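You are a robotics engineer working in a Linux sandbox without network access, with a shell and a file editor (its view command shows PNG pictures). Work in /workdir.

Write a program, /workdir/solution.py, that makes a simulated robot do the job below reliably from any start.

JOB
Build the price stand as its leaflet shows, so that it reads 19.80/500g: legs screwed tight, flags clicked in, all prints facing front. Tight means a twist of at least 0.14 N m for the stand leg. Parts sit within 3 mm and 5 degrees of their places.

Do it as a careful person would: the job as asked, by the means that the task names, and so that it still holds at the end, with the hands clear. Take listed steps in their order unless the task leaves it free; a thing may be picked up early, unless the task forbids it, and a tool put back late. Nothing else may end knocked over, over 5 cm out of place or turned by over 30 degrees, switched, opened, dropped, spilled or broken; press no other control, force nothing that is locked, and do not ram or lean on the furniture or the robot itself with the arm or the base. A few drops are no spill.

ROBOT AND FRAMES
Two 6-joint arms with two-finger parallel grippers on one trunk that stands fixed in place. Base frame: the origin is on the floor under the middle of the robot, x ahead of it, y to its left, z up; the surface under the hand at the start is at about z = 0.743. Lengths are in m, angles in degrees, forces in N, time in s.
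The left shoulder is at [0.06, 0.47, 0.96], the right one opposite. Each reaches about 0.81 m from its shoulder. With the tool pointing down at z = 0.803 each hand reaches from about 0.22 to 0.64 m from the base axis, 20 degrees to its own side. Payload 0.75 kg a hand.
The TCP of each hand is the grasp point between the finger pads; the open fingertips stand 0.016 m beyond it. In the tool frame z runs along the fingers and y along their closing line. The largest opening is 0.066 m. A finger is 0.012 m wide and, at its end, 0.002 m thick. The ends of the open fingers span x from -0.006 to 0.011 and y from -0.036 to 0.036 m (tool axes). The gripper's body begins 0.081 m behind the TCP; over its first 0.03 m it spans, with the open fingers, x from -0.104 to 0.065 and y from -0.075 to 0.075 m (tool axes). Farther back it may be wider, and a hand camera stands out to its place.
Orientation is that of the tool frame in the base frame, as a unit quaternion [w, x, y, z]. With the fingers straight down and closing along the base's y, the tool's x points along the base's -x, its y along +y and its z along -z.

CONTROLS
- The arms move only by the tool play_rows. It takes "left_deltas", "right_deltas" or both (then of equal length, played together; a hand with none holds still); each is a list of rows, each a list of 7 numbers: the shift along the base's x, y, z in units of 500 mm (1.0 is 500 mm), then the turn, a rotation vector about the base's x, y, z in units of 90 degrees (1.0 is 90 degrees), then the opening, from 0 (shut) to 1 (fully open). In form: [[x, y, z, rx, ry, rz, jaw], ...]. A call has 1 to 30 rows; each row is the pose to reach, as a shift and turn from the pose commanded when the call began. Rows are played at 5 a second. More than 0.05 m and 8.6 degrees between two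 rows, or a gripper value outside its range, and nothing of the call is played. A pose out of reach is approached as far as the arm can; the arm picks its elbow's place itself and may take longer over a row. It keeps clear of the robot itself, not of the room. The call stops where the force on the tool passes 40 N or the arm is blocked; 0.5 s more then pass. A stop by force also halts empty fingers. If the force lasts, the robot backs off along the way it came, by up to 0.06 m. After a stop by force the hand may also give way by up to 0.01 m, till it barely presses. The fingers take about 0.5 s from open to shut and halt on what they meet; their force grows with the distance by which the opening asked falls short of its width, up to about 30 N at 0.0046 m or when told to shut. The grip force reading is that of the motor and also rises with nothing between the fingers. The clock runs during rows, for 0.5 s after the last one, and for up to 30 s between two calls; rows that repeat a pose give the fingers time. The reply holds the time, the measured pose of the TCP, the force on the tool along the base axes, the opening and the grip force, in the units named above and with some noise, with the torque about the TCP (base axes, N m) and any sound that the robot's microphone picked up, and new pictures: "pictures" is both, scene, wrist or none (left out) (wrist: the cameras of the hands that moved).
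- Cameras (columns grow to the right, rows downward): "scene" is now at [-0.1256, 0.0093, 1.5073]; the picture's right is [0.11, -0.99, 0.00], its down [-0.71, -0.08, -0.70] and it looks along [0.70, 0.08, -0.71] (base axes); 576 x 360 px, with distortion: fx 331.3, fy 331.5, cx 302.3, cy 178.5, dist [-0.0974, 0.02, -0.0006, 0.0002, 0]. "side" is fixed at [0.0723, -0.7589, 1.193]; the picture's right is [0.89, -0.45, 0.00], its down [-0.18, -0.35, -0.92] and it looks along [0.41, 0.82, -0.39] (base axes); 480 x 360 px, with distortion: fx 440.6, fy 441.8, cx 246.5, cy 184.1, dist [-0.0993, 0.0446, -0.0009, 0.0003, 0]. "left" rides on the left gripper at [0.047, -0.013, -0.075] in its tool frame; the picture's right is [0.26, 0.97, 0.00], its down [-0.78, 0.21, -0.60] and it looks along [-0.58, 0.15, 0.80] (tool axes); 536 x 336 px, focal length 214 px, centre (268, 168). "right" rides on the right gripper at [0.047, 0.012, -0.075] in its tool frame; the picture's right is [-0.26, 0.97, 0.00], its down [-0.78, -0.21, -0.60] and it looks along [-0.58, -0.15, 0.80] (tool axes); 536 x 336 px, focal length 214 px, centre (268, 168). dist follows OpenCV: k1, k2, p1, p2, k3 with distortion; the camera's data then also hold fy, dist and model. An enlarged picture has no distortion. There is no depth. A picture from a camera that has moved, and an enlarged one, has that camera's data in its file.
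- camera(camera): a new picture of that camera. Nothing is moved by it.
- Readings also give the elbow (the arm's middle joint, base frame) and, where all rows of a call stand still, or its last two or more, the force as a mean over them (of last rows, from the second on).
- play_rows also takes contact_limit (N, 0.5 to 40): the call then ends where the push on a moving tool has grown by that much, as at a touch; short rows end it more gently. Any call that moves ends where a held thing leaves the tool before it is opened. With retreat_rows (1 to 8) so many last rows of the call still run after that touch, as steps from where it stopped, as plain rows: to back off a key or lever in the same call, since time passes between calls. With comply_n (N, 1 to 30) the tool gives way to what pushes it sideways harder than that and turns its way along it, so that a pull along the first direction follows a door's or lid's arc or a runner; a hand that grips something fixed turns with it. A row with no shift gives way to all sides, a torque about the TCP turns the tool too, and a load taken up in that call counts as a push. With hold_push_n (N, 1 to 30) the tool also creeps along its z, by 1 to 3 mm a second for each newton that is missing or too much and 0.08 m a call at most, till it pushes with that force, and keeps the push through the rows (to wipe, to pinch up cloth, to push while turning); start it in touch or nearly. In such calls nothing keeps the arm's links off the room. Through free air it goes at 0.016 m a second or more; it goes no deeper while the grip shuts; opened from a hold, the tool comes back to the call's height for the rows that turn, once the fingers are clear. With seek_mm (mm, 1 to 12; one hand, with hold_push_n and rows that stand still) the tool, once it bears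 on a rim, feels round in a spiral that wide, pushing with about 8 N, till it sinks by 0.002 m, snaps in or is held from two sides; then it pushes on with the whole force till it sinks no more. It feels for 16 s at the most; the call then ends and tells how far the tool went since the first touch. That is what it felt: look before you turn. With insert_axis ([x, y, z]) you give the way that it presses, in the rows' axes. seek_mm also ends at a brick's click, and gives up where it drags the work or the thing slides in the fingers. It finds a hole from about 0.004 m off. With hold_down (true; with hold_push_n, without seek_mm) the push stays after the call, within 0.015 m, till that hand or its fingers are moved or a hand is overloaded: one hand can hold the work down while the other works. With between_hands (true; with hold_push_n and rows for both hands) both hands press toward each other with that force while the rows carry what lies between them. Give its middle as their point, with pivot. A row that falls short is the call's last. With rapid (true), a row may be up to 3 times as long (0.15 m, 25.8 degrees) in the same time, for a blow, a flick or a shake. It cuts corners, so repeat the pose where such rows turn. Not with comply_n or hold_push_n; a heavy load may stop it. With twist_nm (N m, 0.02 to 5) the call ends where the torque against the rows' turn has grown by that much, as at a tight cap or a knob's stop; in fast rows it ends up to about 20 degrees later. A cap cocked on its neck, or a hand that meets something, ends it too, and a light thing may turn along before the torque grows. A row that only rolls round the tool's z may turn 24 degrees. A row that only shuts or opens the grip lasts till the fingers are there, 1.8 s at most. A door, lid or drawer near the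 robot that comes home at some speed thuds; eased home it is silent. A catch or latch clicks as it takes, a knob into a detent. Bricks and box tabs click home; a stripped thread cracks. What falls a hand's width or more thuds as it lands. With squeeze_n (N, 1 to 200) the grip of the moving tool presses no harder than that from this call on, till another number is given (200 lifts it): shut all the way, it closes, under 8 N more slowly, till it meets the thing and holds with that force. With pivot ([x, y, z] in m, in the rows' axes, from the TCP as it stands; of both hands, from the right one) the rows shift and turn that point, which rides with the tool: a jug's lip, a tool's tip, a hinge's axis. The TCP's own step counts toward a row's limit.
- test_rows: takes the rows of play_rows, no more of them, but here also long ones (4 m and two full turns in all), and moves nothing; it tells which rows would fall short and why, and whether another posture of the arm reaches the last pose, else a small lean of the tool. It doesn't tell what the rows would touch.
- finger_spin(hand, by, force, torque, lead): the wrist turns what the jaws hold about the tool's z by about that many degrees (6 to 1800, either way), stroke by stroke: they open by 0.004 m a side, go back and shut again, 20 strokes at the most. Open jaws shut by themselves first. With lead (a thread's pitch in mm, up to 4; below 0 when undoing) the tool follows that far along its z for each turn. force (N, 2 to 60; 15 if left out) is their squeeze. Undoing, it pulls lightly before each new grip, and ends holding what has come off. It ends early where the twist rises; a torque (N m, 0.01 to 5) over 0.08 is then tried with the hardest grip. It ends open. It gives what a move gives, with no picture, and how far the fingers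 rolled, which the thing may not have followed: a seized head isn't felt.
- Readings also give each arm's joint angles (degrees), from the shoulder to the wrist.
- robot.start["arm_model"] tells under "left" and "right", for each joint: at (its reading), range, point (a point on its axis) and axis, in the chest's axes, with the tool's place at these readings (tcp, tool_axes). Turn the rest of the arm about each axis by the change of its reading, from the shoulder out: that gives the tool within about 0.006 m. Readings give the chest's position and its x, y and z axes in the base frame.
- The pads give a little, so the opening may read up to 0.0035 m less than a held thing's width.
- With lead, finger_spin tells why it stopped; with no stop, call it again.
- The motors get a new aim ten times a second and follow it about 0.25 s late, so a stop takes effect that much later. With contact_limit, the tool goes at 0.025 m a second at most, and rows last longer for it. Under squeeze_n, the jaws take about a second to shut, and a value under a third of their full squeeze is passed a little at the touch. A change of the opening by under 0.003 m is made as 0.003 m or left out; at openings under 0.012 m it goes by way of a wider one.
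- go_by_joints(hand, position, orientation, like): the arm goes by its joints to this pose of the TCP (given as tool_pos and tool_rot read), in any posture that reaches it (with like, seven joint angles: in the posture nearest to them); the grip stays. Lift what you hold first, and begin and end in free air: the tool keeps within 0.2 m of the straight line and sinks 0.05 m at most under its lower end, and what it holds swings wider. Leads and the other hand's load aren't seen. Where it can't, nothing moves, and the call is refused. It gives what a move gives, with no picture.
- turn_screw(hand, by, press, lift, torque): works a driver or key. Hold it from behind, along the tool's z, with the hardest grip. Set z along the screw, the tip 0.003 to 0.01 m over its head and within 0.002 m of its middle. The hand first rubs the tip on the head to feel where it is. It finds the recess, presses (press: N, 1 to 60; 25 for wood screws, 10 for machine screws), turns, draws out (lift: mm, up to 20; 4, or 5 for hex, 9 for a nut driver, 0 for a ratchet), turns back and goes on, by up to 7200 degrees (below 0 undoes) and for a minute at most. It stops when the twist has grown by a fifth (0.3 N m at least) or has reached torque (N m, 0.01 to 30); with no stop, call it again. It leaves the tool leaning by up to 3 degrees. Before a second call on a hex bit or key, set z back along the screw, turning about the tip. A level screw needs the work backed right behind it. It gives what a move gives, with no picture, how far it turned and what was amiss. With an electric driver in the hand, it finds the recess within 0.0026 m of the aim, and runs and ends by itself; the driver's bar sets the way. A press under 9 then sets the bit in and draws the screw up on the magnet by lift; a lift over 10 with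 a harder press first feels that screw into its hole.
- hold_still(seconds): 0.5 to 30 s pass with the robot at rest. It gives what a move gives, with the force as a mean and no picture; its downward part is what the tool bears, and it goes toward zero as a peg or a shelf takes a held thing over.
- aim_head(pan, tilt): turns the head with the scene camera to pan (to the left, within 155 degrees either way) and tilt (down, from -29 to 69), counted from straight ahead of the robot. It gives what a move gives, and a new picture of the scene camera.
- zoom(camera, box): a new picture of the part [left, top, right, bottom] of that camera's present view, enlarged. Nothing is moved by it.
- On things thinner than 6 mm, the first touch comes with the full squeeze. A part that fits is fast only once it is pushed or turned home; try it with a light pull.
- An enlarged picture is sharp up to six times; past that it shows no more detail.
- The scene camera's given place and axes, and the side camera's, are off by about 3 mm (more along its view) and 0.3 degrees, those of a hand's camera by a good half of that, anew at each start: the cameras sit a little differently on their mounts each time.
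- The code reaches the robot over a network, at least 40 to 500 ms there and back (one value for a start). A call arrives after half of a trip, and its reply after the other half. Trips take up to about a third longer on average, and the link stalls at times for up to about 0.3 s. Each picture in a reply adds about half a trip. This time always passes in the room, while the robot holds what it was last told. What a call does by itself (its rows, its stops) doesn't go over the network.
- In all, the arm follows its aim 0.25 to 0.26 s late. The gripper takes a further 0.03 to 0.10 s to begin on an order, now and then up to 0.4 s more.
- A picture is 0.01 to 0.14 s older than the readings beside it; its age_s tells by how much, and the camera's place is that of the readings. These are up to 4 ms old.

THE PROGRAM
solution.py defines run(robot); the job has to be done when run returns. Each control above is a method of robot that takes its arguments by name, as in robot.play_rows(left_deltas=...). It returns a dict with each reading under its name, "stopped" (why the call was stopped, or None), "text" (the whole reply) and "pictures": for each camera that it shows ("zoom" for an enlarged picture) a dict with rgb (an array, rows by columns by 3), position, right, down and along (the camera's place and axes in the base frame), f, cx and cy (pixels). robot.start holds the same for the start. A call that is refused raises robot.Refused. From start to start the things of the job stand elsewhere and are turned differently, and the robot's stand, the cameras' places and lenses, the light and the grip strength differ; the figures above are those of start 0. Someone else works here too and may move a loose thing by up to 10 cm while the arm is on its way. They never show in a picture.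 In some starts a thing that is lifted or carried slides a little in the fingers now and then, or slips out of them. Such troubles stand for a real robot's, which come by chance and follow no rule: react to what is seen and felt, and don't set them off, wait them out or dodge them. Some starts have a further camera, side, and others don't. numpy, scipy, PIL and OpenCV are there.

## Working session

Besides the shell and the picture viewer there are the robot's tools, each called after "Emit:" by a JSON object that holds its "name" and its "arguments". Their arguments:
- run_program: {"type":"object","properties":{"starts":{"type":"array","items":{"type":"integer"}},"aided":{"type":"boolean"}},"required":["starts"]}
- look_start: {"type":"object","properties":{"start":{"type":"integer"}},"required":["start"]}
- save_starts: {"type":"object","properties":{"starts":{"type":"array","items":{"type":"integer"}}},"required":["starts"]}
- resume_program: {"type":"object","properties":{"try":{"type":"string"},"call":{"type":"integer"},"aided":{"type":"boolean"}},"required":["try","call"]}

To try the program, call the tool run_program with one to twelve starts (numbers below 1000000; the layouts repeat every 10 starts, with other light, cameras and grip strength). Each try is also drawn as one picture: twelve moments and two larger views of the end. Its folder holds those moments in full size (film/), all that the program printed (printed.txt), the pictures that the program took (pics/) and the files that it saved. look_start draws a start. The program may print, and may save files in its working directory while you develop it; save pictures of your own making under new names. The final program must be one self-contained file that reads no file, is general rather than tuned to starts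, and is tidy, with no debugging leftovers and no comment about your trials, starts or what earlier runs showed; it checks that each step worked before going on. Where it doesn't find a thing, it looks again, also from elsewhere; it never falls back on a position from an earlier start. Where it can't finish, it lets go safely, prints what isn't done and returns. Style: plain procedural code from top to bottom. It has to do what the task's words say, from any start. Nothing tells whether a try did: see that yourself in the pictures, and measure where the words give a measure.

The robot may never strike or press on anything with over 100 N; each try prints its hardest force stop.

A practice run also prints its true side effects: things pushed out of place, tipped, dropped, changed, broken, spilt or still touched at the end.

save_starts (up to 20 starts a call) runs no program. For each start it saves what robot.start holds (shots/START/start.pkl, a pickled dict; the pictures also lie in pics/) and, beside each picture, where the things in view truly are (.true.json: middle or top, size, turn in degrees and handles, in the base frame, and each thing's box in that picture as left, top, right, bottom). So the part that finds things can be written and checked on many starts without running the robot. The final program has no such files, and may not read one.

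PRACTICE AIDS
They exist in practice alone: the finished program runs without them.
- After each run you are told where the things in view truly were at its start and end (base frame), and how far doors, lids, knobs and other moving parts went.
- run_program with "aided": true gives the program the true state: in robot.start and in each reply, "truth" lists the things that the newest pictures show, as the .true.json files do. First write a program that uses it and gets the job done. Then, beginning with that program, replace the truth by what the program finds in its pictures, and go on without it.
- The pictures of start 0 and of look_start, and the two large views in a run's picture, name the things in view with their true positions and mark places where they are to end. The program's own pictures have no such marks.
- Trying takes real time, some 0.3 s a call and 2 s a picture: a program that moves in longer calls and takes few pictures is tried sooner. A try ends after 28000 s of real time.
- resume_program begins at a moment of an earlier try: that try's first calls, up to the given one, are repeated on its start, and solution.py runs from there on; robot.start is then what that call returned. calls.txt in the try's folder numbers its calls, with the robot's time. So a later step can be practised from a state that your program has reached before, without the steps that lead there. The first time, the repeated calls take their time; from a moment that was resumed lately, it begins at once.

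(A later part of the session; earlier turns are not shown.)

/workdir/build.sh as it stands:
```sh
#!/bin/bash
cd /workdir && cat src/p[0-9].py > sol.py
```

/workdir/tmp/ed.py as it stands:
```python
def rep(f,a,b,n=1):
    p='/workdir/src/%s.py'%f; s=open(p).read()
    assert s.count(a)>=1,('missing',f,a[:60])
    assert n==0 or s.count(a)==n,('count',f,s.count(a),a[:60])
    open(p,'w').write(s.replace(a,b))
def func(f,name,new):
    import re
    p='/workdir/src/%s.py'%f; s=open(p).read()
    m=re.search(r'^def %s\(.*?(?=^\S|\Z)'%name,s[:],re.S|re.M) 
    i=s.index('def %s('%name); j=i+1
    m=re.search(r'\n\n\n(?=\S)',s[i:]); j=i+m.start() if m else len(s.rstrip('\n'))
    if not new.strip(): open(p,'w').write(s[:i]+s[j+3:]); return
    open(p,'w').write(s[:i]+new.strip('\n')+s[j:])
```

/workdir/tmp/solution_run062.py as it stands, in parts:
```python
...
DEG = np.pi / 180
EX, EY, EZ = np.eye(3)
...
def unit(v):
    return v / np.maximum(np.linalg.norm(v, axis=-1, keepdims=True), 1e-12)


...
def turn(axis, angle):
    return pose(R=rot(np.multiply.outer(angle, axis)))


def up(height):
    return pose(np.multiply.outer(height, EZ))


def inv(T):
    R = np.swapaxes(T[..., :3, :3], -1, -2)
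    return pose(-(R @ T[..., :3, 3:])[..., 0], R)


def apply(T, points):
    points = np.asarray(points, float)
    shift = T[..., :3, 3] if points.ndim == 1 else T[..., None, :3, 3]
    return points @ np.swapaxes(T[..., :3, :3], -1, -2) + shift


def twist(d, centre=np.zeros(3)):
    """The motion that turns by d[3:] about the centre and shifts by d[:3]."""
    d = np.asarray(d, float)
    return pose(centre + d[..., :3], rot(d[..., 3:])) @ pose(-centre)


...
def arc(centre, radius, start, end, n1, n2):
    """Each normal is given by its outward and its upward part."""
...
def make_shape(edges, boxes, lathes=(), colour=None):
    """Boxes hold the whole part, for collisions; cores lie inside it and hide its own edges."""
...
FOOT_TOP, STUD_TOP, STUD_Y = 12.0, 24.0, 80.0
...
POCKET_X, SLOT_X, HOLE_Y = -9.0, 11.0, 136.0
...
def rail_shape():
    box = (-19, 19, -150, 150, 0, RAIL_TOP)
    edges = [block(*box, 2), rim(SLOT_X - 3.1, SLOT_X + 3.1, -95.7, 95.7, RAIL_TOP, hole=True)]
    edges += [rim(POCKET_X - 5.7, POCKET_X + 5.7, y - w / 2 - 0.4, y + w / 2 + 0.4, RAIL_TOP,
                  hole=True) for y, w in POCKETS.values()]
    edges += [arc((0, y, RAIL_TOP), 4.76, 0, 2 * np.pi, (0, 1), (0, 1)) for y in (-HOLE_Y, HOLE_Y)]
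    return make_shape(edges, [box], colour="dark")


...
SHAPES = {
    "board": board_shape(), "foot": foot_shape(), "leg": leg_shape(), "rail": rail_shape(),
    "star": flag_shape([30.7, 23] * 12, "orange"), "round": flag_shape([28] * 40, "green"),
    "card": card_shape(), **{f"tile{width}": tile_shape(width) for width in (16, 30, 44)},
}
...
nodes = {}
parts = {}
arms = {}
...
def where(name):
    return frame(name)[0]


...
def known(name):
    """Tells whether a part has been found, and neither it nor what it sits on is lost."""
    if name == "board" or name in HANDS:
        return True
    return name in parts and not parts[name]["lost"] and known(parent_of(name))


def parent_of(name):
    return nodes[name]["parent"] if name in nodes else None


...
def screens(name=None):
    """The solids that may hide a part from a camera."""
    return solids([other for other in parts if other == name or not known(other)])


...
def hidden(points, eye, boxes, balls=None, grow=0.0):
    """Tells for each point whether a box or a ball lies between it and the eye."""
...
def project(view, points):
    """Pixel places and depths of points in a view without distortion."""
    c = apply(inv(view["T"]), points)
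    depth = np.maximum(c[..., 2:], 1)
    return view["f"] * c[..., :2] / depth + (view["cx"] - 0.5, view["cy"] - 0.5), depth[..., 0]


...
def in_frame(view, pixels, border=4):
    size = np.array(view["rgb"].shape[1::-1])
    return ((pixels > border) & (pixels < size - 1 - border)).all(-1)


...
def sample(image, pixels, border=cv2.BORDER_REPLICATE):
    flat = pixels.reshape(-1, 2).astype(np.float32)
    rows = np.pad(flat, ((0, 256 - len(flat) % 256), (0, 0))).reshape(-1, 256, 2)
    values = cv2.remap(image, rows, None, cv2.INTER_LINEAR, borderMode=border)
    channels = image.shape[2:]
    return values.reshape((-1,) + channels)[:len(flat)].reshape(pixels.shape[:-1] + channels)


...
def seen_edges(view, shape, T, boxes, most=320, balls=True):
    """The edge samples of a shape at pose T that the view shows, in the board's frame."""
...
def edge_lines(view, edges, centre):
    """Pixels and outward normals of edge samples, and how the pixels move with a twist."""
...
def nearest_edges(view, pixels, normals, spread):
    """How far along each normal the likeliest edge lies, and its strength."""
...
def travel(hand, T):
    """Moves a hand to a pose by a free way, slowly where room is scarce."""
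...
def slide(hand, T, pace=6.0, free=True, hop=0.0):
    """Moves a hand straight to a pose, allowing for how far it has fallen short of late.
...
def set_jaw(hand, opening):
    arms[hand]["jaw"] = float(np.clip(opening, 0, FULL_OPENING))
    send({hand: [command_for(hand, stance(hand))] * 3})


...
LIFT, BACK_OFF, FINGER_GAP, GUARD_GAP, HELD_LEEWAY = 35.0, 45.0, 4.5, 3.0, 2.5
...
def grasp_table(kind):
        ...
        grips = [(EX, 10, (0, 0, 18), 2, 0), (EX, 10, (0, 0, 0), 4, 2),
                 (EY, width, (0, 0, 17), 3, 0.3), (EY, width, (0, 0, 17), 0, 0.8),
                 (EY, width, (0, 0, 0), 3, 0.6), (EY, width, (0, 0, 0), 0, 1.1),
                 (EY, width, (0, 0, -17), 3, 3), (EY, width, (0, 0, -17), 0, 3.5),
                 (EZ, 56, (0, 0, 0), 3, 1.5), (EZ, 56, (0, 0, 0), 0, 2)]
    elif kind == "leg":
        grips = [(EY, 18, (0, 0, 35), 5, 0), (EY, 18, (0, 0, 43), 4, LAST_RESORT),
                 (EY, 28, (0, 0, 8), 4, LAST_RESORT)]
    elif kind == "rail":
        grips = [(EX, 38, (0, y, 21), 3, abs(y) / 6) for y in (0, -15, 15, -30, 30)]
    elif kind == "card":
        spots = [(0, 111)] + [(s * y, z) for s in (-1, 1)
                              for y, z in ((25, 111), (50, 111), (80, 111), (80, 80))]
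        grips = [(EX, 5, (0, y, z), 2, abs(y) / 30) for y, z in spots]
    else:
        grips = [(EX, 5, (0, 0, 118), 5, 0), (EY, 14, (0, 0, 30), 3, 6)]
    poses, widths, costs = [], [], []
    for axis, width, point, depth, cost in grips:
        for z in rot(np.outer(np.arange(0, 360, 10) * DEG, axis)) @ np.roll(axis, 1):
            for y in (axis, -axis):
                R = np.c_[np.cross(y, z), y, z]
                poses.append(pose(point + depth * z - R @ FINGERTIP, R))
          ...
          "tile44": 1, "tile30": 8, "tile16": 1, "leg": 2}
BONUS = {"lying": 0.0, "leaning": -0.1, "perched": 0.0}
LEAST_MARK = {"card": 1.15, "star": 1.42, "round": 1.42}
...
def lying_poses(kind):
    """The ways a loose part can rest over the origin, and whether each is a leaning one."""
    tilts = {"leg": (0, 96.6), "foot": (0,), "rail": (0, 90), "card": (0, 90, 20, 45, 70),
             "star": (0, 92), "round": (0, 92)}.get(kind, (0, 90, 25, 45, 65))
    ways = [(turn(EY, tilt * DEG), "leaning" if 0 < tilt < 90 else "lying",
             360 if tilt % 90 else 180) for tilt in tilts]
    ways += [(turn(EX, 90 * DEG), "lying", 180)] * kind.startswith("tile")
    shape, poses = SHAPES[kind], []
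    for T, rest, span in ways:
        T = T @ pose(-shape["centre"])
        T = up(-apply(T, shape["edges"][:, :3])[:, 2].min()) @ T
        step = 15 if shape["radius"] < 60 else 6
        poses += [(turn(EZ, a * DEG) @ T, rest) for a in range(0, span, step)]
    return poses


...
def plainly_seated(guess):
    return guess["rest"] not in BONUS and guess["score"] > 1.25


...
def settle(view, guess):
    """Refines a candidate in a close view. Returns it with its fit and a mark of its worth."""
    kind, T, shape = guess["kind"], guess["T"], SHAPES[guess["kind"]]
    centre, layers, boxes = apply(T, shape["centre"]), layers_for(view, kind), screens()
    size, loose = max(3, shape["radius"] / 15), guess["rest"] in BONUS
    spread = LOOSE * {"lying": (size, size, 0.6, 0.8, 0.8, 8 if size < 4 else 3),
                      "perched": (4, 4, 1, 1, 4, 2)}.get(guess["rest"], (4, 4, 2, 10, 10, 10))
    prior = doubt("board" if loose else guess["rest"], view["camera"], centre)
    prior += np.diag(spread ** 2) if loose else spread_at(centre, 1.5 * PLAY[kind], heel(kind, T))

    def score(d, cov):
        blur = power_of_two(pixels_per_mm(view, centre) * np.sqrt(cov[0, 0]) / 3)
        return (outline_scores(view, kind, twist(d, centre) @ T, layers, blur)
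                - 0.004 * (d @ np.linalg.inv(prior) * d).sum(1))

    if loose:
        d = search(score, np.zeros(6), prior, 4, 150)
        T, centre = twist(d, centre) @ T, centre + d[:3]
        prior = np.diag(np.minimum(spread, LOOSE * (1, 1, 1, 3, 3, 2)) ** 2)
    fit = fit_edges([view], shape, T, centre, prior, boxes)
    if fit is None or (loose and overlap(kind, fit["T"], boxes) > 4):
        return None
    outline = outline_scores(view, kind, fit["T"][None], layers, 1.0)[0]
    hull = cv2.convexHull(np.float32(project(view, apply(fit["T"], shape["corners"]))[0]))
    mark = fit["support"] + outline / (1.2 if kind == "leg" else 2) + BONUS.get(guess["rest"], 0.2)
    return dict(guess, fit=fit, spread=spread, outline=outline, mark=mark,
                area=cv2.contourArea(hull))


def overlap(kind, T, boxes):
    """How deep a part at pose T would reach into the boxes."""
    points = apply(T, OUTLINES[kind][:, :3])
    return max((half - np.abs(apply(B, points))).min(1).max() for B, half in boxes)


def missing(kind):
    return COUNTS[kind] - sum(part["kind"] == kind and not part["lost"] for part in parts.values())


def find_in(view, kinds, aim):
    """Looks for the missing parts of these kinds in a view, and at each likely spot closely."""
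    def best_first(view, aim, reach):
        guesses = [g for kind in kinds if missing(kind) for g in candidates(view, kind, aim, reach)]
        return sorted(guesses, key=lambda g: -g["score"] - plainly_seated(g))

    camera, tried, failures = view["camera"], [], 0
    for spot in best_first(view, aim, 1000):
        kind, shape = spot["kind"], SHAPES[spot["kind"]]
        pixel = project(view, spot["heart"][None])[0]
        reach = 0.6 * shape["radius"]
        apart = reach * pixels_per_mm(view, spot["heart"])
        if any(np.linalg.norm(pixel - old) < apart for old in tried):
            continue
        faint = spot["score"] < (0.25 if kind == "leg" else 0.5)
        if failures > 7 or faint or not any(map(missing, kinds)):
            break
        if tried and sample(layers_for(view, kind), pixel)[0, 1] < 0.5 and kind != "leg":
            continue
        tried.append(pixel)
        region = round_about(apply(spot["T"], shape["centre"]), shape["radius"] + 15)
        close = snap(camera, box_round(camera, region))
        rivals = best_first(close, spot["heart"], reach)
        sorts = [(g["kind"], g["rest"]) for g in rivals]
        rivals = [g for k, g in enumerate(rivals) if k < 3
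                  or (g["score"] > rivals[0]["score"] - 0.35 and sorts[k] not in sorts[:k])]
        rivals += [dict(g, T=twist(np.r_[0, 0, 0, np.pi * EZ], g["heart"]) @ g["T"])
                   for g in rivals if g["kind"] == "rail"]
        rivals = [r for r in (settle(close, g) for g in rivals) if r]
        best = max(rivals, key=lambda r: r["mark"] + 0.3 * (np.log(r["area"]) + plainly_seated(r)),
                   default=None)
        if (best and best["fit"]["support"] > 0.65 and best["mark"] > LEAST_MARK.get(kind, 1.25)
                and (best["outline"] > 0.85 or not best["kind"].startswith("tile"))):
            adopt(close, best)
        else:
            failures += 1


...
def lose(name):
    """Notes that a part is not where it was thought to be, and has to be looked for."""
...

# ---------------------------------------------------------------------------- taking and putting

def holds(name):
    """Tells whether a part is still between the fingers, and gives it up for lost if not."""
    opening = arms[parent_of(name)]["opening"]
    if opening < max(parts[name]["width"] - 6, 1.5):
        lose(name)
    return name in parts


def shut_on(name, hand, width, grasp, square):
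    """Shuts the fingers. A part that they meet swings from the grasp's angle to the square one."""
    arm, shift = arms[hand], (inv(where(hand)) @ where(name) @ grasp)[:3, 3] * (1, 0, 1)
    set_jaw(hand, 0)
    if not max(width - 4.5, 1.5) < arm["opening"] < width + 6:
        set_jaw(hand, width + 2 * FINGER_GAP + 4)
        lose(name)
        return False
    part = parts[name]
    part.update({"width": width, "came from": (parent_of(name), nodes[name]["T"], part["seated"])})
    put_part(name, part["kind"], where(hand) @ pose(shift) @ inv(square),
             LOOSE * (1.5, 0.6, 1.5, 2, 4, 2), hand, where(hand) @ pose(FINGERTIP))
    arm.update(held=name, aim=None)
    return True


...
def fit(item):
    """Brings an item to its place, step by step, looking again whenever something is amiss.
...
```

```bash
cd /workdir; sed -n 470,625p src/p2.py; sed -n 330,449p src/p5.py; sed -n 154,200p dev.py; cat emu.py | head -50; grep -B3 -A6 "open 46.9" runs/0[2-6]*/log.txt | cut -c1-220 | grep -A6 -B2 "left the"
```

```text
            blur = power_of_two(pixel_spread(J, cov) / 6)
            moved = pixels[k] + (J[k] @ (guesses - d).T).transpose(2, 0, 1)
            total = total + edge_agreement(view, moved, normals[k, ::-1] * (1, -1), blur).mean(1)
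        return total / len(lines) - 0.002 * (guesses @ stiffness * guesses).sum(1)

    d = listed = np.zeros(6)
    stiffness = np.linalg.inv(prior + np.diag((1e-3 * LOOSE) ** 2))
    shown = edges_at(d)
    if sum(len(edges) for _, edges in shown) < 20:
        return None
    lines = lines_at(d)
    spread = max(pixel_spread(J, prior) for *_, J in lines)
    for share in (1, 0.3):
        if spread * share > 2.5:
            d = listed = search(score, d, prior * share ** 2)
            shown = edges_at(d)
            if not shown:
                return None
            lines = lines_at(d)
    for reach in (3, 2, 1.5, 1.2, 1.2)[0 if spread > 1.5 else 2:]:
        rows, shifts, strengths = [], [], []
        for view, pixels, normals, J in lines_at(d):
            shift, strength = nearest_edges(view, pixels, normals, reach)
            rows.append(np.c_[np.einsum("ni,nij->nj", normals, J), np.ones(len(J))])
            shifts.append(shift)
            strengths.append(strength)
        J, shift, strength = np.vstack(rows), np.hstack(shifts), np.hstack(strengths)
        trust = np.minimum(strength / 0.4, 1) * min(2.0, 120 * len(rows) / len(J))
        step = np.zeros(7)
        for _ in range(3):
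            weights = trust / (1 + ((shift - J @ step) / (0.6 * reach)) ** 2)
            H, g = (J.T * weights) @ J, (J.T * weights) @ shift
            H[6, 6] += 1 / 0.35 ** 2
            info = H[:6, :6] - np.outer(H[6, :6], H[6, :6]) / H[6, 6]
            pull = g[:6] - H[6, :6] * g[6] / H[6, 6]
            step[:6] = np.linalg.solve(info + stiffness, pull - stiffness @ d)
            step[6] = (g[6] - H[6, :6] @ step[:6]) / H[6, 6]
        d = d + step[:6]
    close = (np.abs(shift - J @ step) < 1.2) & (strength > 0)
    K = J[:, :3]
    few = np.eye(3) * (K ** 2).sum() * (0.01 + 3 / len(K))
    shares = np.linalg.solve(K.T @ K + few, K[close].T @ K[close] + few)
    weakest = np.linalg.eigvals(shares).real.min()
    fine = max(finest, 0.2 / pixels_per_mm(views[0], centre))
    floor = np.diag(np.repeat([fine, 1.25 * fine / min(shape["radius"], 150)], 3) ** 2)
    soften = np.linalg.inv(np.eye(6) + info @ floor)
    return dict(T=twist(d, centre) @ T, info=soften @ info, pull=soften @ (pull - info @ step[:6]),
                support=float(min(close.mean(), weakest + 0.1)), count=len(close),
                surprise=d @ stiffness @ d)


def ways_to_shift(name, camera):
    """How a part may have moved unseen: as the node that gave way, its spread and its axes.
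    A hand's camera cannot tell that the board or the stand has moved, or how high a part sits."""
    kind, centre, from_afar = parts[name]["kind"], pose(middle(name)), camera == "scene"
    if held(name):
        grip = where(parent_of(name)) @ pose(FINGERTIP - 4 * EZ)
        return [(name, LOOSE * spread, grip)
                for spread in ((2, 0.3, 2, 1.5, 3, 1.5), (5, 0.3, 5, 2, 12, 2))]
    if name == "board":
        return [("base", SLIDING * (2, 2, 0, 0, 0, 0.7), centre)] * from_afar
    if name == "foot":
        return [(name, 3 * SLIDING, centre)] * from_afar
    if parts[name]["seated"]:
        rocked, axes = PLAY[kind] * (0, 0, 0, 1.5, 1.5, 1.5), heel(kind, where(name))
        with_foot = [("foot", 3 * SLIDING, centre)] * from_afar
        first = with_foot if name == "rail" else [(name, rocked, axes)]
        return first + [(name, rocked + (0.3, 0.3, 4, 0, 0, 0), axes)] * from_afar
    tipped = [(name, LOOSE * (2, 2, 2, 5, 5, 5), centre)] * (name != "rail")
    return [(name, LOOSE * (3, 3, 0.3, 0.3, 0.3, 3), centre)] + tipped


def track(view, name, may_shift=True):
    """Fits a part to a view, more freely if it seems to have shifted. None if it hardly shows."""
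    camera, shape, boxes = view["camera"], printed_shape(name), screens(name)
    view["T"], T, centre = where(camera), where(name), middle(name)
    prior = doubt(name, camera, centre)
    fit = fit_edges([view], shape, T, centre, prior, boxes)
    if fit is None:
        return None
    if may_shift and (fit["support"] < (0.6 if name == "board" else 0.73) or fit["surprise"] > 20):
        least = 0.86 if name.startswith("tile") and is_loose(name) else 0.7
        for node, spread, axes in ways_to_shift(name, camera):
            wider = prior + spread_at(centre, spread, axes)
            again = fit_edges([view], shape, T, centre, wider, boxes)
            if again and again["support"] > least and again["surprise"] < 20 and (
                    again["support"] > fit["support"] + 0.15 or fit["surprise"] > 20):
                loosen(node, spread, axes)
                fit = again
                break
    if fit["support"] > 0.55 and fit["surprise"] < 30:
        if fit["support"] > 0.7:
            read_tile(view, name, fit["T"])
        absorb(name, camera, centre, inv(view["T"]) @ fit["T"], fit["info"], fit["pull"])
        view["T"] = where(camera)
    return fit


def align_camera(view, names):
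    """Sets a camera roughly right by all these parts together, since one alone may mislead."""
    camera = view["camera"]
    edges = np.vstack([seen_edges(view, shape_of(n), where(n), screens(n)) for n in names])
    if len(edges):
        scene = dict(edges=edges, lathes=(), cores=np.zeros((0, 6)), radius=150)
        centre = edges[:, :3].mean(0)
        prior = doubt("board", camera, centre)
        fit = fit_edges([view], scene, np.eye(4), centre, prior, [], False, 0.5)
        if fit and fit["support"] > 0.55 and fit["surprise"] < 30:
            absorb("board", camera, centre, inv(view["T"]) @ fit["T"], fit["info"], fit["pull"])


def track_all(view, last=None):
    """Fits the board and the parts that a view shows, from the largest to the one of interest.
    Loose parts that stand by are landmarks for the hands' cameras only."""
    names, on_hand = [], view["camera"] != "scene"
    for name in sorted(filter(known, parts), key=lambda n: (n == last, -shape_of(n)["radius"])):
        pixels, depth = project(view, corners(name))
        size = view["rgb"].shape[1::-1]
        shows = depth.max() > 20 and (pixels.max(0) > 0).all() and (pixels.min(0) < size).all()
        wanted = on_hand or name in (last, "foot") or parts[name]["seated"]
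        if name == "board" or (shows and wanted):
            names.append(name)
    if on_hand:
        align_camera(view, [name for name in names if not held(name)])
    fits = {name: track(view, name, name in (last, "board", "foot", "rail") or held(name))
            for name in names}
    return {name: fit["support"] * (fit["surprise"] < 30 or not is_loose(name))
            for name, fit in fits.items() if fit}


def finger_shape(opening):
    outline = (((7.26, 4.31, 16.82), (15.53, 21.38, -23.51)),
               ((-2.27, 0.61, 15.77), (-19.16, 5.3, -31)),
               ((6.99, 0.51, 16.36), (-2.49, 0.48, 15.89)))
    edges = [line(*((np.array(ends) + (0, opening / 2, 0)) * (1, s, 1)), -EZ, out * (1, s, 1))
             for s in (-1, 1) for ends, out in zip(outline, (EX, -EY, 2 * EZ))]
    return make_shape(edges, [(0, 2, 0, 2, -100, -98)])


def calibrate_mount(hand):
    """Finds how the hand's camera sits, from the outlines of the open fingers. These are told
    from the edges within the fingers by being dark on their inner side and light on the outer."""
    camera, shape, T = hand + " camera", finger_shape(arms[hand]["opening"]), where(hand)
    view = snap(camera, box_round(camera, apply(T, shape["edges"][:, :3])))
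    edges, centre = seen_edges(view, shape, T, [], 60, False), T[:3, 3]
    normals = edge_lines(view, edges, centre)[1]
    shifts = np.reshape(np.meshgrid(*[np.arange(-9, 9.1, 0.75)] * 3), (3, -1)).T
    pixels = project(view, edges[:, :3] + shifts[:, None])[0]
    outer, inner = (sample(view["tones"], pixels + k * normals).mean(2) for k in (2.5, -2.5))
    shift = shifts[np.clip(outer - inner, -1, 3).mean(1).argmax()]
    fit = fit_edges([view], shape, pose(shift) @ T, centre, doubt(hand, camera, centre) / 9, [],
                    False)
    if fit is None or fit["support"] < 0.85:
        return False
    absorb(hand, camera, centre, inv(view["T"]) @ fit["T"], fit["info"], fit["pull"])
    return True
    text, front = TILES[tile], height > 10
    ink = np.zeros((10 * height, 10 * int(tile_kind(tile)[4:])), np.uint8)

    def draw(strokes, width):
        pixels = np.array(strokes) * (10, -10) + np.array(ink.shape[::-1]) / 2
        cv2.polylines(ink, np.int32(pixels), False, 255, int(10 * width))

    if text == "Y":
        draw(YUAN if front else 0.21 * (YUAN - (0, 5.5)), 3.2 if front else 1.0)
    elif text == ".":
        draw([[(0, -5 * front)] * 2], 8.5 if front else 3.8)
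    elif front and text in DIGITS:
        draw([[NODES[node] for node in DIGITS[text]]], 4.7)
    elif text == "1":
        draw([[(-1.6, 2), (0.2, 3.1), (0.2, -3.1), (-1.8, -3.1), (2, -3.1)]], 1.2)
    else:
        page = cv2.putText(np.zeros((200, 600), np.uint8), text if front else text.strip("/"),
                           (20, 120), cv2.FONT_HERSHEY_SIMPLEX, 3, 255, 13)
        x, y, w, h = cv2.boundingRect(page)
        size = (310, 110) if front else (200, 70) if len(text) > 1 else (49, 74)
        top, left = (ink.shape[0] - size[1]) // 2, (ink.shape[1] - size[0]) // 2
        ink[top:top + size[1], left:left + size[0]] = cv2.resize(page[y:y + h, x:x + w], size)
    return cv2.resize(np.float32(ink) / 255, None, fx=0.2, fy=0.2, interpolation=cv2.INTER_AREA)


PRINTS = {(tile, height): draw_print(tile, height) for tile in TILES for _, height in FACES}


def ink_edges(tile):
    """The outlines of the strokes on a tile's front; small lettering is left out."""
    ink, face = np.uint8(cv2.resize(PRINTS[tile, 56], None, fx=5, fy=5) > 0.5), FACES[0][0]
    edges = [np.zeros((0, 12))]
    contours = cv2.findContours(ink, cv2.RETR_LIST, cv2.CHAIN_APPROX_NONE)[0]
    for contour in contours if tile != "weight" else ():
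        places = (contour[::10, 0] + 0.5 - np.array(ink.shape[::-1]) / 2) / (10, -10)
        points = apply(face, np.c_[places, np.zeros(len(places))])
        along = unit(np.roll(points, 1, 0) - np.roll(points, -1, 0))
        edges.append(np.c_[points, along, np.tile(face[:3, 2], (len(points), 2))])
    return np.vstack(edges)


INK = {tile: ink_edges(tile) for tile in TILES}


def best_reading(name):
    """The likeliest print of a tile and way round, and by how much it leads the next best."""
    rows = ROWS[parts[name]["kind"]]
    evidence = parts[name]["prints"][rows]
    row, flip = np.unravel_index(evidence.argmax(), evidence.shape)
    return list(TILES)[rows[row]], FLIPS[flip], np.diff(np.sort(evidence, None))[-1]


def printed_shape(name):
    """The shape of a part; that of a tile that has been read takes in the edges of its print."""
    shape = shape_of(name)
    if name.startswith("tile"):
        tile, flip, lead = best_reading(name)
        if lead > 4:
            ink = (INK[tile].reshape(-1, 3) @ flip[:3, :3]).reshape(-1, 12)
            shape = dict(shape, edges=np.vstack([shape["edges"], ink]))
    return shape


def face_costs(view, name, face, height):
    """How badly a face fits a blank and each print; None if the view does not show it."""
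    kind, eye = parts[name]["kind"], view["T"][:3, 3]
    width, facing = int(kind[4:]), unit(apply(inv(face), eye))[2]
    if facing < 0.2:
        return None
    v, u = np.mgrid[height / 2 - 0.25:-height / 2:-0.5, 0.25 - width / 2:width / 2:0.5]
    points = apply(face, np.c_[u.ravel(), v.ravel(), 0 * u.ravel()])
    pixels = project(view, points)[0].reshape(u.shape + (2,))
    covered = hidden(points, eye, screens(name), view["balls"], 1).reshape(u.shape)
    shows = ~covered & in_frame(view, pixels)
    shows = np.float32(shows & (np.abs(u) < width / 2 - 1) & (np.abs(v) < height / 2 - 0.7))
    green = sample(view["tones"], pixels)[..., 1] ** 2
    kernel = np.ones((1, 17) if height == 10 else (17, 17), np.uint8)
    ink = shows * (1 - green / cv2.morphologyEx(green, cv2.MORPH_CLOSE, kernel))
    blur = np.hypot(0.5, 1.2 / np.linalg.norm(pixels[(0, 1), (1, 0)] - pixels[0, 0], axis=1))
    blank = (ink ** 2).sum() + 0.06 ** 2 * ink.size
    costs = np.full(len(TILES), blank)
    for k, tile in enumerate(TILES):
        if tile_kind(tile) == kind:
            glyph = cv2.GaussianBlur(PRINTS[tile, height], (0, 0), blur[0], sigmaY=blur[1])
            cross, energy = (cv2.matchTemplate(np.pad(a, 3), b, cv2.TM_CCORR)
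                             for a, b in ((ink, glyph), (shows, glyph ** 2)))
            gain = np.clip(cross / (energy + 1e-6), min(facing, 0.45), 0.9)
            costs[k] += (gain ** 2 * energy - 2 * gain * cross).min()
    return blank, costs


def read_tile(view, name, T):
    """Adds what a view shows of a tile's faces to its evidence."""
    if not name.startswith("tile") or best_reading(name)[2] > 40:
        return
    for face, height in FACES:
        seen = [face_costs(view, name, T @ flip @ face, height) for flip in FLIPS]
        if any(seen):
            blank = next(blank for blank, _ in filter(None, seen))
            costs = np.transpose([own[1] if own else np.full(len(TILES), blank) for own in seen])
            parts[name]["prints"] -= np.minimum(8 * (costs / costs.min() - 1), 10)


def tile_named(tile):
    """The part that is likeliest to be a tile, turned the way round that its prints show."""
    names = [name for name in parts if parts[name]["kind"] == tile_kind(tile) and known(name)]
    rows = ROWS[tile_kind(tile)]
    table = np.reshape([parts[name]["prints"][rows].max(1) for name in names], (-1, len(rows)))
    for i, j in zip(*linear_sum_assignment(table, maximize=True)):
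        if list(TILES)[rows[j]] == tile:
            part, at, cov = parts[names[i]], nodes[names[i]]["at"], state["cov"]
            flip = (part["prints"][rows[j]] + (0.5, 0, 0, 0)).argmax()
            part["prints"] = part["prints"][:, np.arange(4) ^ flip]
            nodes[names[i]]["T"] = nodes[names[i]]["T"] @ FLIPS[flip]
            cov[at] = adjoint(FLIPS[flip]) @ cov[at]
            cov[:, at] = cov[:, at] @ adjoint(FLIPS[flip]).T
            return names[i]
    return None


    best=None
    for f in glob.glob('/workdir/runs/%s/pics/*_zoom.json'%run):
        k=int(f.split('/')[-1].split('_')[0])
        if n<=k<n+150:
            j=json.load(open(f))
            if abs(j['f']-v['f'])+abs(j['cx']-v['cx'])+abs(j['cy']-v['cy'])<0.3 and (best is None or k<best[0]): best=(k,f)
    return make_view(v['camera'],dict(v,rgb=cv2.imread(best[1][:-4]+'png')[...,::-1].copy()))
from dev import *
def dec(p):
    if p['rgb'].ndim!=3: p['rgb']=cv2.imdecode(p['rgb'],1)
    return p
class Emu:
    """replays the recorded survey pictures"""
    def __init__(s,n):
        s.D=pickle.load(open('/workdir/data/s%d.pkl'%n,'rb')); s.start=s.D['start']; s.n=0; s.cur={h:s.D['mount'][h] for h in HANDS}; s.Refused=ValueError
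    def goto(s,k):
        cam,reply,pics=s.D['shots'][k]; s.cur[cam.split()[0]]=pics; note(reply); return cam
    def aim_head(s,**kw): s.cur['scene']=s.D['shots'][0][2]; return s.D['aim']
    def zoom(s,camera,box):
        s.n+=1; pics=[dec(p) for p in s.cur[camera]]; lens=state['lens'][camera if camera=='scene' else camera+' camera']
        h,w=lens['rgb'].shape[:2]; z=min(w/(box[2]-box[0]),h/(box[3]-box[1])); f=lens['f']*z
        c=(np.array([box[0]+box[2],box[1]+box[3]])/2-(lens['cx'],lens['cy']))/lens['f']; u=c.copy(); k1,k2=lens.get('dist',(0,0))[:2]
        for _ in range(5): r2=u@u; u=c/(1+k1*r2+k2*r2*r2)
        cx,cy=w/2-f*u[0],h/2-f*u[1]; out=np.zeros((h,w,3),np.uint8)
        for p in pics:
            k=f/p['f']; src=p['rgb'] if k>0.7 else cv2.GaussianBlur(p['rgb'],(0,0),0.45/k)
            M=np.array([[k,0,cx-0.5-k*(p['cx']-0.5)],[0,k,cy-0.5-k*(p['cy']-0.5)]])
            im=cv2.warpAffine(src,M,(w,h),flags=cv2.INTER_CUBIC,borderMode=cv2.BORDER_REPLICATE); m=cv2.warpAffine(np.ones(src.shape[:2],np.uint8),M,(w,h),flags=0)>0
            out[m]=im[m]
        return dict(pictures=dict(zoom=dict(rgb=out,f=f,cx=cx,cy=cy)))
runs/057_start284/log.txt-  look 370 left board 0.78 foot 0.98 card 1.00 tile30_5 0.72 *rail 0.29
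runs/057_start284/log.txt-### 370 t=618 lose rail
runs/057_start284/log.txt-   TEXT 371 stopped in row 3 (left hand): the held thing left the tool; the commanded pose is now the measured one
runs/057_start284/log.txt:  move 371 left 6 miss [  7.1  -5.8 -26.5] open 46.9  trim [-4.  -1.9 -3.9] STOPPED
runs/057_start284/log.txt-## 371 grip -> False cpu 1
runs/057_start284/log.txt-## 371 t=620 survey
runs/057_start284/log.txt:  move 373 left 17 miss [2.2 0.2 0.8] open 46.9  trim [0. 0. 0.] 
runs/057_start284/log.txt-  look 376 scene board 0.97 leg_0 0.68 tile30_0 0.96 *card 0.86
runs/057_start284/log.txt-  look 377 scene board 0.88 foot 0.99 card 0.78 star 0.85 round 0.91 leg_0 0.86 leg_1 0.73 tile44 0.85 tile30_0 0.87 tile30_1 0.83 tile30_2 0.86 tile16 0.86
```

```bash
cd /workdir; cat > tmp/e4.py <<'E'
from ed import *
# --- a part that has slid to a thinner place
func('p6','holds','''
def holds(name):
    """Tells whether a part is still gripped as it was, and gives it up for lost if not. One that
    still hangs in the fingers by a thinner bit is let go low over where it came from."""
    hand, part = parent_of(name), parts[name]
    if arms[hand]["opening"] >= max(part["width"] - 6, LEAST_HOLD):
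        return True
    if arms[hand]["opening"] >= LEAST_HOLD:
        parent, place, _ = part["came from"]
        travel(hand, up(25) @ where(parent) @ place @ inv(nodes[name]["T"]))
        set_jaw(hand, part["width"] + 2 * FINGER_GAP)
        slide(hand, where(hand) @ up(-BACK_OFF), 8)
    lose(name)
    return False
''')
rep('p6','''max(width - 4.5, 1.5) <''','''max(width - 4.5, LEAST_HOLD) <''')
rep('p6','''taking and putting

def holds''','''taking and putting

LEAST_HOLD = 1.5


def holds''')
# --- rail shape, finder
rep('p1','''for y in (-HOLE_Y, HOLE_Y)]
    return make_shape(edges, [box], colour="dark")''','''for y in (-HOLE_Y, HOLE_Y)]
    edges += [arc((0, y, 0), 5.4, 0, 2 * np.pi, (0, -1), (0, -1)) for y in (-STUD_Y, STUD_Y)]
    return make_shape(edges, [box], colour="dark")''')
rep('p5','''"perched": 0.0}''','''"perched": 0.0, "propped": -0.05}''')
rep('p5','''    ways += [(turn(EX, 90 * DEG), "lying", 180)] * kind.startswith("tile")
''','''    ways += [(turn(EX, 90 * DEG), "lying", 180)] * kind.startswith("tile")
    if kind == "rail" and known("foot"):
        ways += [(turn(EX, slope * DEG), "propped", 360) for slope in (3, 8)]
''')
rep('p5','''                      "perched": (4, 4, 1, 1, 4, 2)}.get(guess["rest"], (4, 4, 2, 10, 10, 10))''',
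'''                      "propped": (8, 8, 3, 2.5, 4, 3),
                      "perched": (4, 4, 1, 1, 4, 2)}.get(guess["rest"], (4, 4, 2, 10, 10, 10))''')
rep('p5','''    return dict(guess, fit=fit, spread=spread, outline=outline, mark=mark,
                area=cv2.contourArea(hull))
''','''    return dict(guess, fit=fit, spread=spread, outline=outline, mark=mark,
                area=cv2.contourArea(hull), faces=rail_faces(view, fit["T"]) if kind == "rail" else 0)


def rail_ways(guess):
    """A guess at the rail turned end for end and, where it may have fallen, on each of its sides."""
    shape, T = SHAPES["rail"], guess["T"]
    sides = 4 if guess["rest"] in ("lying", "propped") and known("foot") else 1
    for roll in np.arange(sides) * np.pi / 2:
        for yaw in (0, np.pi):
            way = T @ twist(np.r_[0, 0, 0, yaw * EZ], shape["centre"])
            way = way @ twist(np.r_[0, 0, 0, roll * EY], shape["centre"])
            before, after = (apply(each, shape["corners"])[:, 2].min() for each in (T, way))
            yield dict(guess, T=up(before - after) @ way)


def rail_faces(view, T):
    """How far a view shows the rail's openings and its white print where pose T has them."""
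    shape, eye, mark = SHAPES["rail"], view["T"][:3, 3], 0
    rims = shape["edges"][(shape["edges"][:, 6:9] * shape["edges"][:, 9:]).sum(1) > 0.99]
    rims = seen_edges(view, dict(shape, edges=rims), T, screens("rail"))
    if len(rims) > 8:
        shifts = nearest_edges(view, *edge_lines(view, rims, eye)[:2], 1.2)[0]
        mark += 2 * (np.abs(shifts) < 1.2).mean() - 1
    points = apply(T, [(-19.5, y, z) for y in range(-30, 31) for z in range(10, 25)])
    pixels = project(view, points)[0]
    shows = in_frame(view, pixels) & ~hidden(points, eye, screens("rail"), view["balls"])
    if shows.mean() > 0.4 and unit(apply(inv(T), eye))[0] < -0.2:
        dark, light = np.percentile(sample(view["tones"], pixels[shows]).min(1), (25, 93))
        mark += np.clip(4 * (light / dark - 1.3), -1, 1)
    return mark
''')
rep('p5','''        rivals += [dict(g, T=twist(np.r_[0, 0, 0, np.pi * EZ], g["heart"]) @ g["T"])
                   for g in rivals if g["kind"] == "rail"]
        rivals = [r for r in (settle(close, g) for g in rivals) if r]
        best = max(rivals, key=lambda r: r["mark"] + 0.3 * (np.log(r["area"]) + plainly_seated(r)),
                   default=None)
''','''        if kind == "rail":
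            rivals = [way for g in rivals for way in rail_ways(g)]
        rivals = [r for r in (settle(close, g) for g in rivals) if r]
        best = max(rivals, default=None, key=lambda r: r["mark"] + 0.3 * (
            np.log(r["area"]) + plainly_seated(r) + r["faces"]))
''')
E
(cd tmp; python3 e4.py); ./build.sh; grep -n "rail" runs/045_start238/log.txt | sed -n '/537/,$p' | grep -v "  look" | head -20 | cut -c1-200; ls runs/045_start238/ov | grep pkl | sed -n '/053/,/056/p' | tr '\n' ' '; cat tmp/d7.py | head -30
```

```text
540:### 537 t=934 lose rail
550:### 547 t=939 adopt {kind=rail rest=lying mark=1.34}
574:## 582 t=1014 plan rail [-27.4   2.1  62.    0.    0.   -1.8]
576:## 582 t=1014 clear_way rail rail
577:### 582 t=1014 plan rail [-27.4   2.1  62.    0.    0.   -1.8] [star round tile30 3 tile30 4]
580:## 582 t=1014 plan rail [-27.4   2.1  62.    0.    0.   -1.8]
582:## 582 t=1014 clear_way rail rail
583:### 582 t=1014 plan rail [-27.4   2.1  62.    0.    0.   -1.8] [star round tile30 3 tile30 4]
586:## 582 t=1014 plan rail [-27.4   2.1  62.    0.    0.   -1.8]
588:## 582 t=1014 clear_way rail rail
589:### 582 t=1014 plan rail [-27.4   2.1  62.    0.    0.   -1.8] [star round tile30 3 tile30 4]
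593:PROGRESS rail False 1014.5
610:   part rail board [-111.9   63.8   19.    32.1   84.3  -35. ]  
611:CHECKPOINT rail 582
613:>> 583 Not done: rail, yuan, one, nine, point, eight, zero, weight, card, star, round
630:   part rail board [-111.9   63.8   19.    32.1   84.3  -35. ]  
0531.pkl 0532.pkl 0535.pkl 0536.pkl 0542.pkl 0543.pkl 0544.pkl 0545.pkl 0551.pkl 0555.pkl 0558.pkl 0561.pkl from emu import *
import os; os.makedirs('/workdir/tmp/w',exist_ok=True); os.chdir('/workdir/tmp/w')
hook_views(); SNAP[0]=False
_ad=sol.adopt
def adopt(v,f): AD.append('%s/%s %.2f/%.2f/%.2f'%(f['kind'],f['rest'][:3],f['fit']['support'],f['outline'],f['mark'])); _ad(v,f)
AD=[]; sol.adopt=adopt
for s in [int(a) for a in sys.argv[1:]]:
    open('log.txt','w'); t0=time.time(); e=Emu(s); begin(e); state['lens']['scene']=e.start['pictures']['scene']; state['search']=False
    add_node('base','board',np.eye(4))
    assert all(calibrate_mount(h) for h in HANDS)
    e.goto(0); assert find_board(np.array([450.,0,750]))
    for x in ():
        for y in (-140,140): look('scene',round_about(np.array([x,y,0]),130))
    for k in range(len(e.D['shots'])):
        cam=e.goto(k); v=snap(cam,box_round(cam,WORK_AREA)); f=sol.track_all(v); print(cam,{k:round(x,2) for k,x in f.items() if x<0.75},end=' ')
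        for kinds in SEARCH_ORDER: find_in(v,kinds,np.array([(0,0,0),(0,200,0),(0,-200,0),(190,0,0)][k],float))
        print('missing',[k for k in COUNTS if missing(k)],'weak',[a for a in AD if float(a.split('/')[-2])<1.05 or float(a.split('/')[-1])<1.45]); AD.clear()
    tp=truth_parts(s); print(s,' '.join('%s:%d/%d/%d'%(t,np.linalg.norm(middle(n)-tp[t][1][:3,3]),angle(inv(tp[t][1])@where(n))/DEG,best_reading(n)[2]) for t in TILES for n in [tile_named(t)] if n),'%.0fs'%(time.time()-t0))
    pickle.dump((dict(cov=state['cov'],lens=state['lens']),nodes,parts,arms),open('/workdir/data/found%d.pkl'%s,'wb'))
```

```bash
cd /workdir && wc -l src/*.py sol.py solution.py && awk 'length>100' sol.py && diff -r src tmp/src_ctx16b | head -300
```

```text
   364 src/p1.py
   625 src/p2.py
   286 src/p3.py
   203 src/p4.py
   481 src/p5.py
   599 src/p6.py
   282 src/p7.py
  2840 sol.py
  2797 solution.py
  8477 total
                area=cv2.contourArea(hull), faces=rail_faces(view, fit["T"]) if kind == "rail" else 0)
    """A guess at the rail turned end for end and, where it may have fallen, on each of its sides."""
diff -r src/p1.py tmp/src_ctx16b/p1.py
214d213
<     edges += [arc((0, y, 0), 5.4, 0, 2 * np.pi, (0, -1), (0, -1)) for y in (-STUD_Y, STUD_Y)]
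diff -r src/p5.py tmp/src_ctx16b/p5.py
7c7
< BONUS = {"lying": 0.0, "leaning": -0.1, "perched": 0.0, "propped": -0.05}
---
> BONUS = {"lying": 0.0, "leaning": -0.1, "perched": 0.0}
91,92d90
<     if kind == "rail" and known("foot"):
<         ways += [(turn(EX, slope * DEG), "propped", 360) for slope in (3, 8)]
202d199
<                       "propped": (8, 8, 3, 2.5, 4, 3),
223,252c220
<                 area=cv2.contourArea(hull), faces=rail_faces(view, fit["T"]) if kind == "rail" else 0)
< 
< 
< def rail_ways(guess):
<     """A guess at the rail turned end for end and, where it may have fallen, on each of its sides."""
<     shape, T = SHAPES["rail"], guess["T"]
<     sides = 4 if guess["rest"] in ("lying", "propped") and known("foot") else 1
<     for roll in np.arange(sides) * np.pi / 2:
<         for yaw in (0, np.pi):
<             way = T @ twist(np.r_[0, 0, 0, yaw * EZ], shape["centre"])
<             way = way @ twist(np.r_[0, 0, 0, roll * EY], shape["centre"])
<             before, after = (apply(each, shape["corners"])[:, 2].min() for each in (T, way))
<             yield dict(guess, T=up(before - after) @ way)
< 
< 
< def rail_faces(view, T):
<     """How far a view shows the rail's openings and its white print where pose T has them."""
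<     shape, eye, mark = SHAPES["rail"], view["T"][:3, 3], 0
<     rims = shape["edges"][(shape["edges"][:, 6:9] * shape["edges"][:, 9:]).sum(1) > 0.99]
<     rims = seen_edges(view, dict(shape, edges=rims), T, screens("rail"))
<     if len(rims) > 8:
<         shifts = nearest_edges(view, *edge_lines(view, rims, eye)[:2], 1.2)[0]
<         mark += 2 * (np.abs(shifts) < 1.2).mean() - 1
<     points = apply(T, [(-19.5, y, z) for y in range(-30, 31) for z in range(10, 25)])
<     pixels = project(view, points)[0]
<     shows = in_frame(view, pixels) & ~hidden(points, eye, screens("rail"), view["balls"])
<     if shows.mean() > 0.4 and unit(apply(inv(T), eye))[0] < -0.2:
<         dark, light = np.percentile(sample(view["tones"], pixels[shows]).min(1), (25, 93))
<         mark += np.clip(4 * (light / dark - 1.3), -1, 1)
<     return mark
---
>                 area=cv2.contourArea(hull))
291,292c259,260
<         if kind == "rail":
<             rivals = [way for g in rivals for way in rail_ways(g)]
---
>         rivals += [dict(g, T=twist(np.r_[0, 0, 0, np.pi * EZ], g["heart"]) @ g["T"])
>                    for g in rivals if g["kind"] == "rail"]
294,295c262,263
<         best = max(rivals, default=None, key=lambda r: r["mark"] + 0.3 * (
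<             np.log(r["area"]) + plainly_seated(r) + r["faces"]))
---
>         best = max(rivals, key=lambda r: r["mark"] + 0.3 * (np.log(r["area"]) + plainly_seated(r)),
>                    default=None)
diff -r src/p6.py tmp/src_ctx16b/p6.py
150,152d149
< LEAST_HOLD = 1.5
< 
< 
154,165c151,155
<     """Tells whether a part is still gripped as it was, and gives it up for lost if not. One that
<     still hangs in the fingers by a thinner bit is let go low over where it came from."""
<     hand, part = parent_of(name), parts[name]
<     if arms[hand]["opening"] >= max(part["width"] - 6, LEAST_HOLD):
<         return True
<     if arms[hand]["opening"] >= LEAST_HOLD:
<         parent, place, _ = part["came from"]
<         travel(hand, up(25) @ where(parent) @ place @ inv(nodes[name]["T"]))
<         set_jaw(hand, part["width"] + 2 * FINGER_GAP)
<         slide(hand, where(hand) @ up(-BACK_OFF), 8)
<     lose(name)
<     return False
---
>     """Tells whether a part is still between the fingers, and gives it up for lost if not."""
>     opening = arms[parent_of(name)]["opening"]
>     if opening < max(parts[name]["width"] - 6, 1.5):
>         lose(name)
>     return name in parts
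172c162
<     if not max(width - 4.5, LEAST_HOLD) < arm["opening"] < width + 6:
---
>     if not max(width - 4.5, 1.5) < arm["opening"] < width + 6:
```

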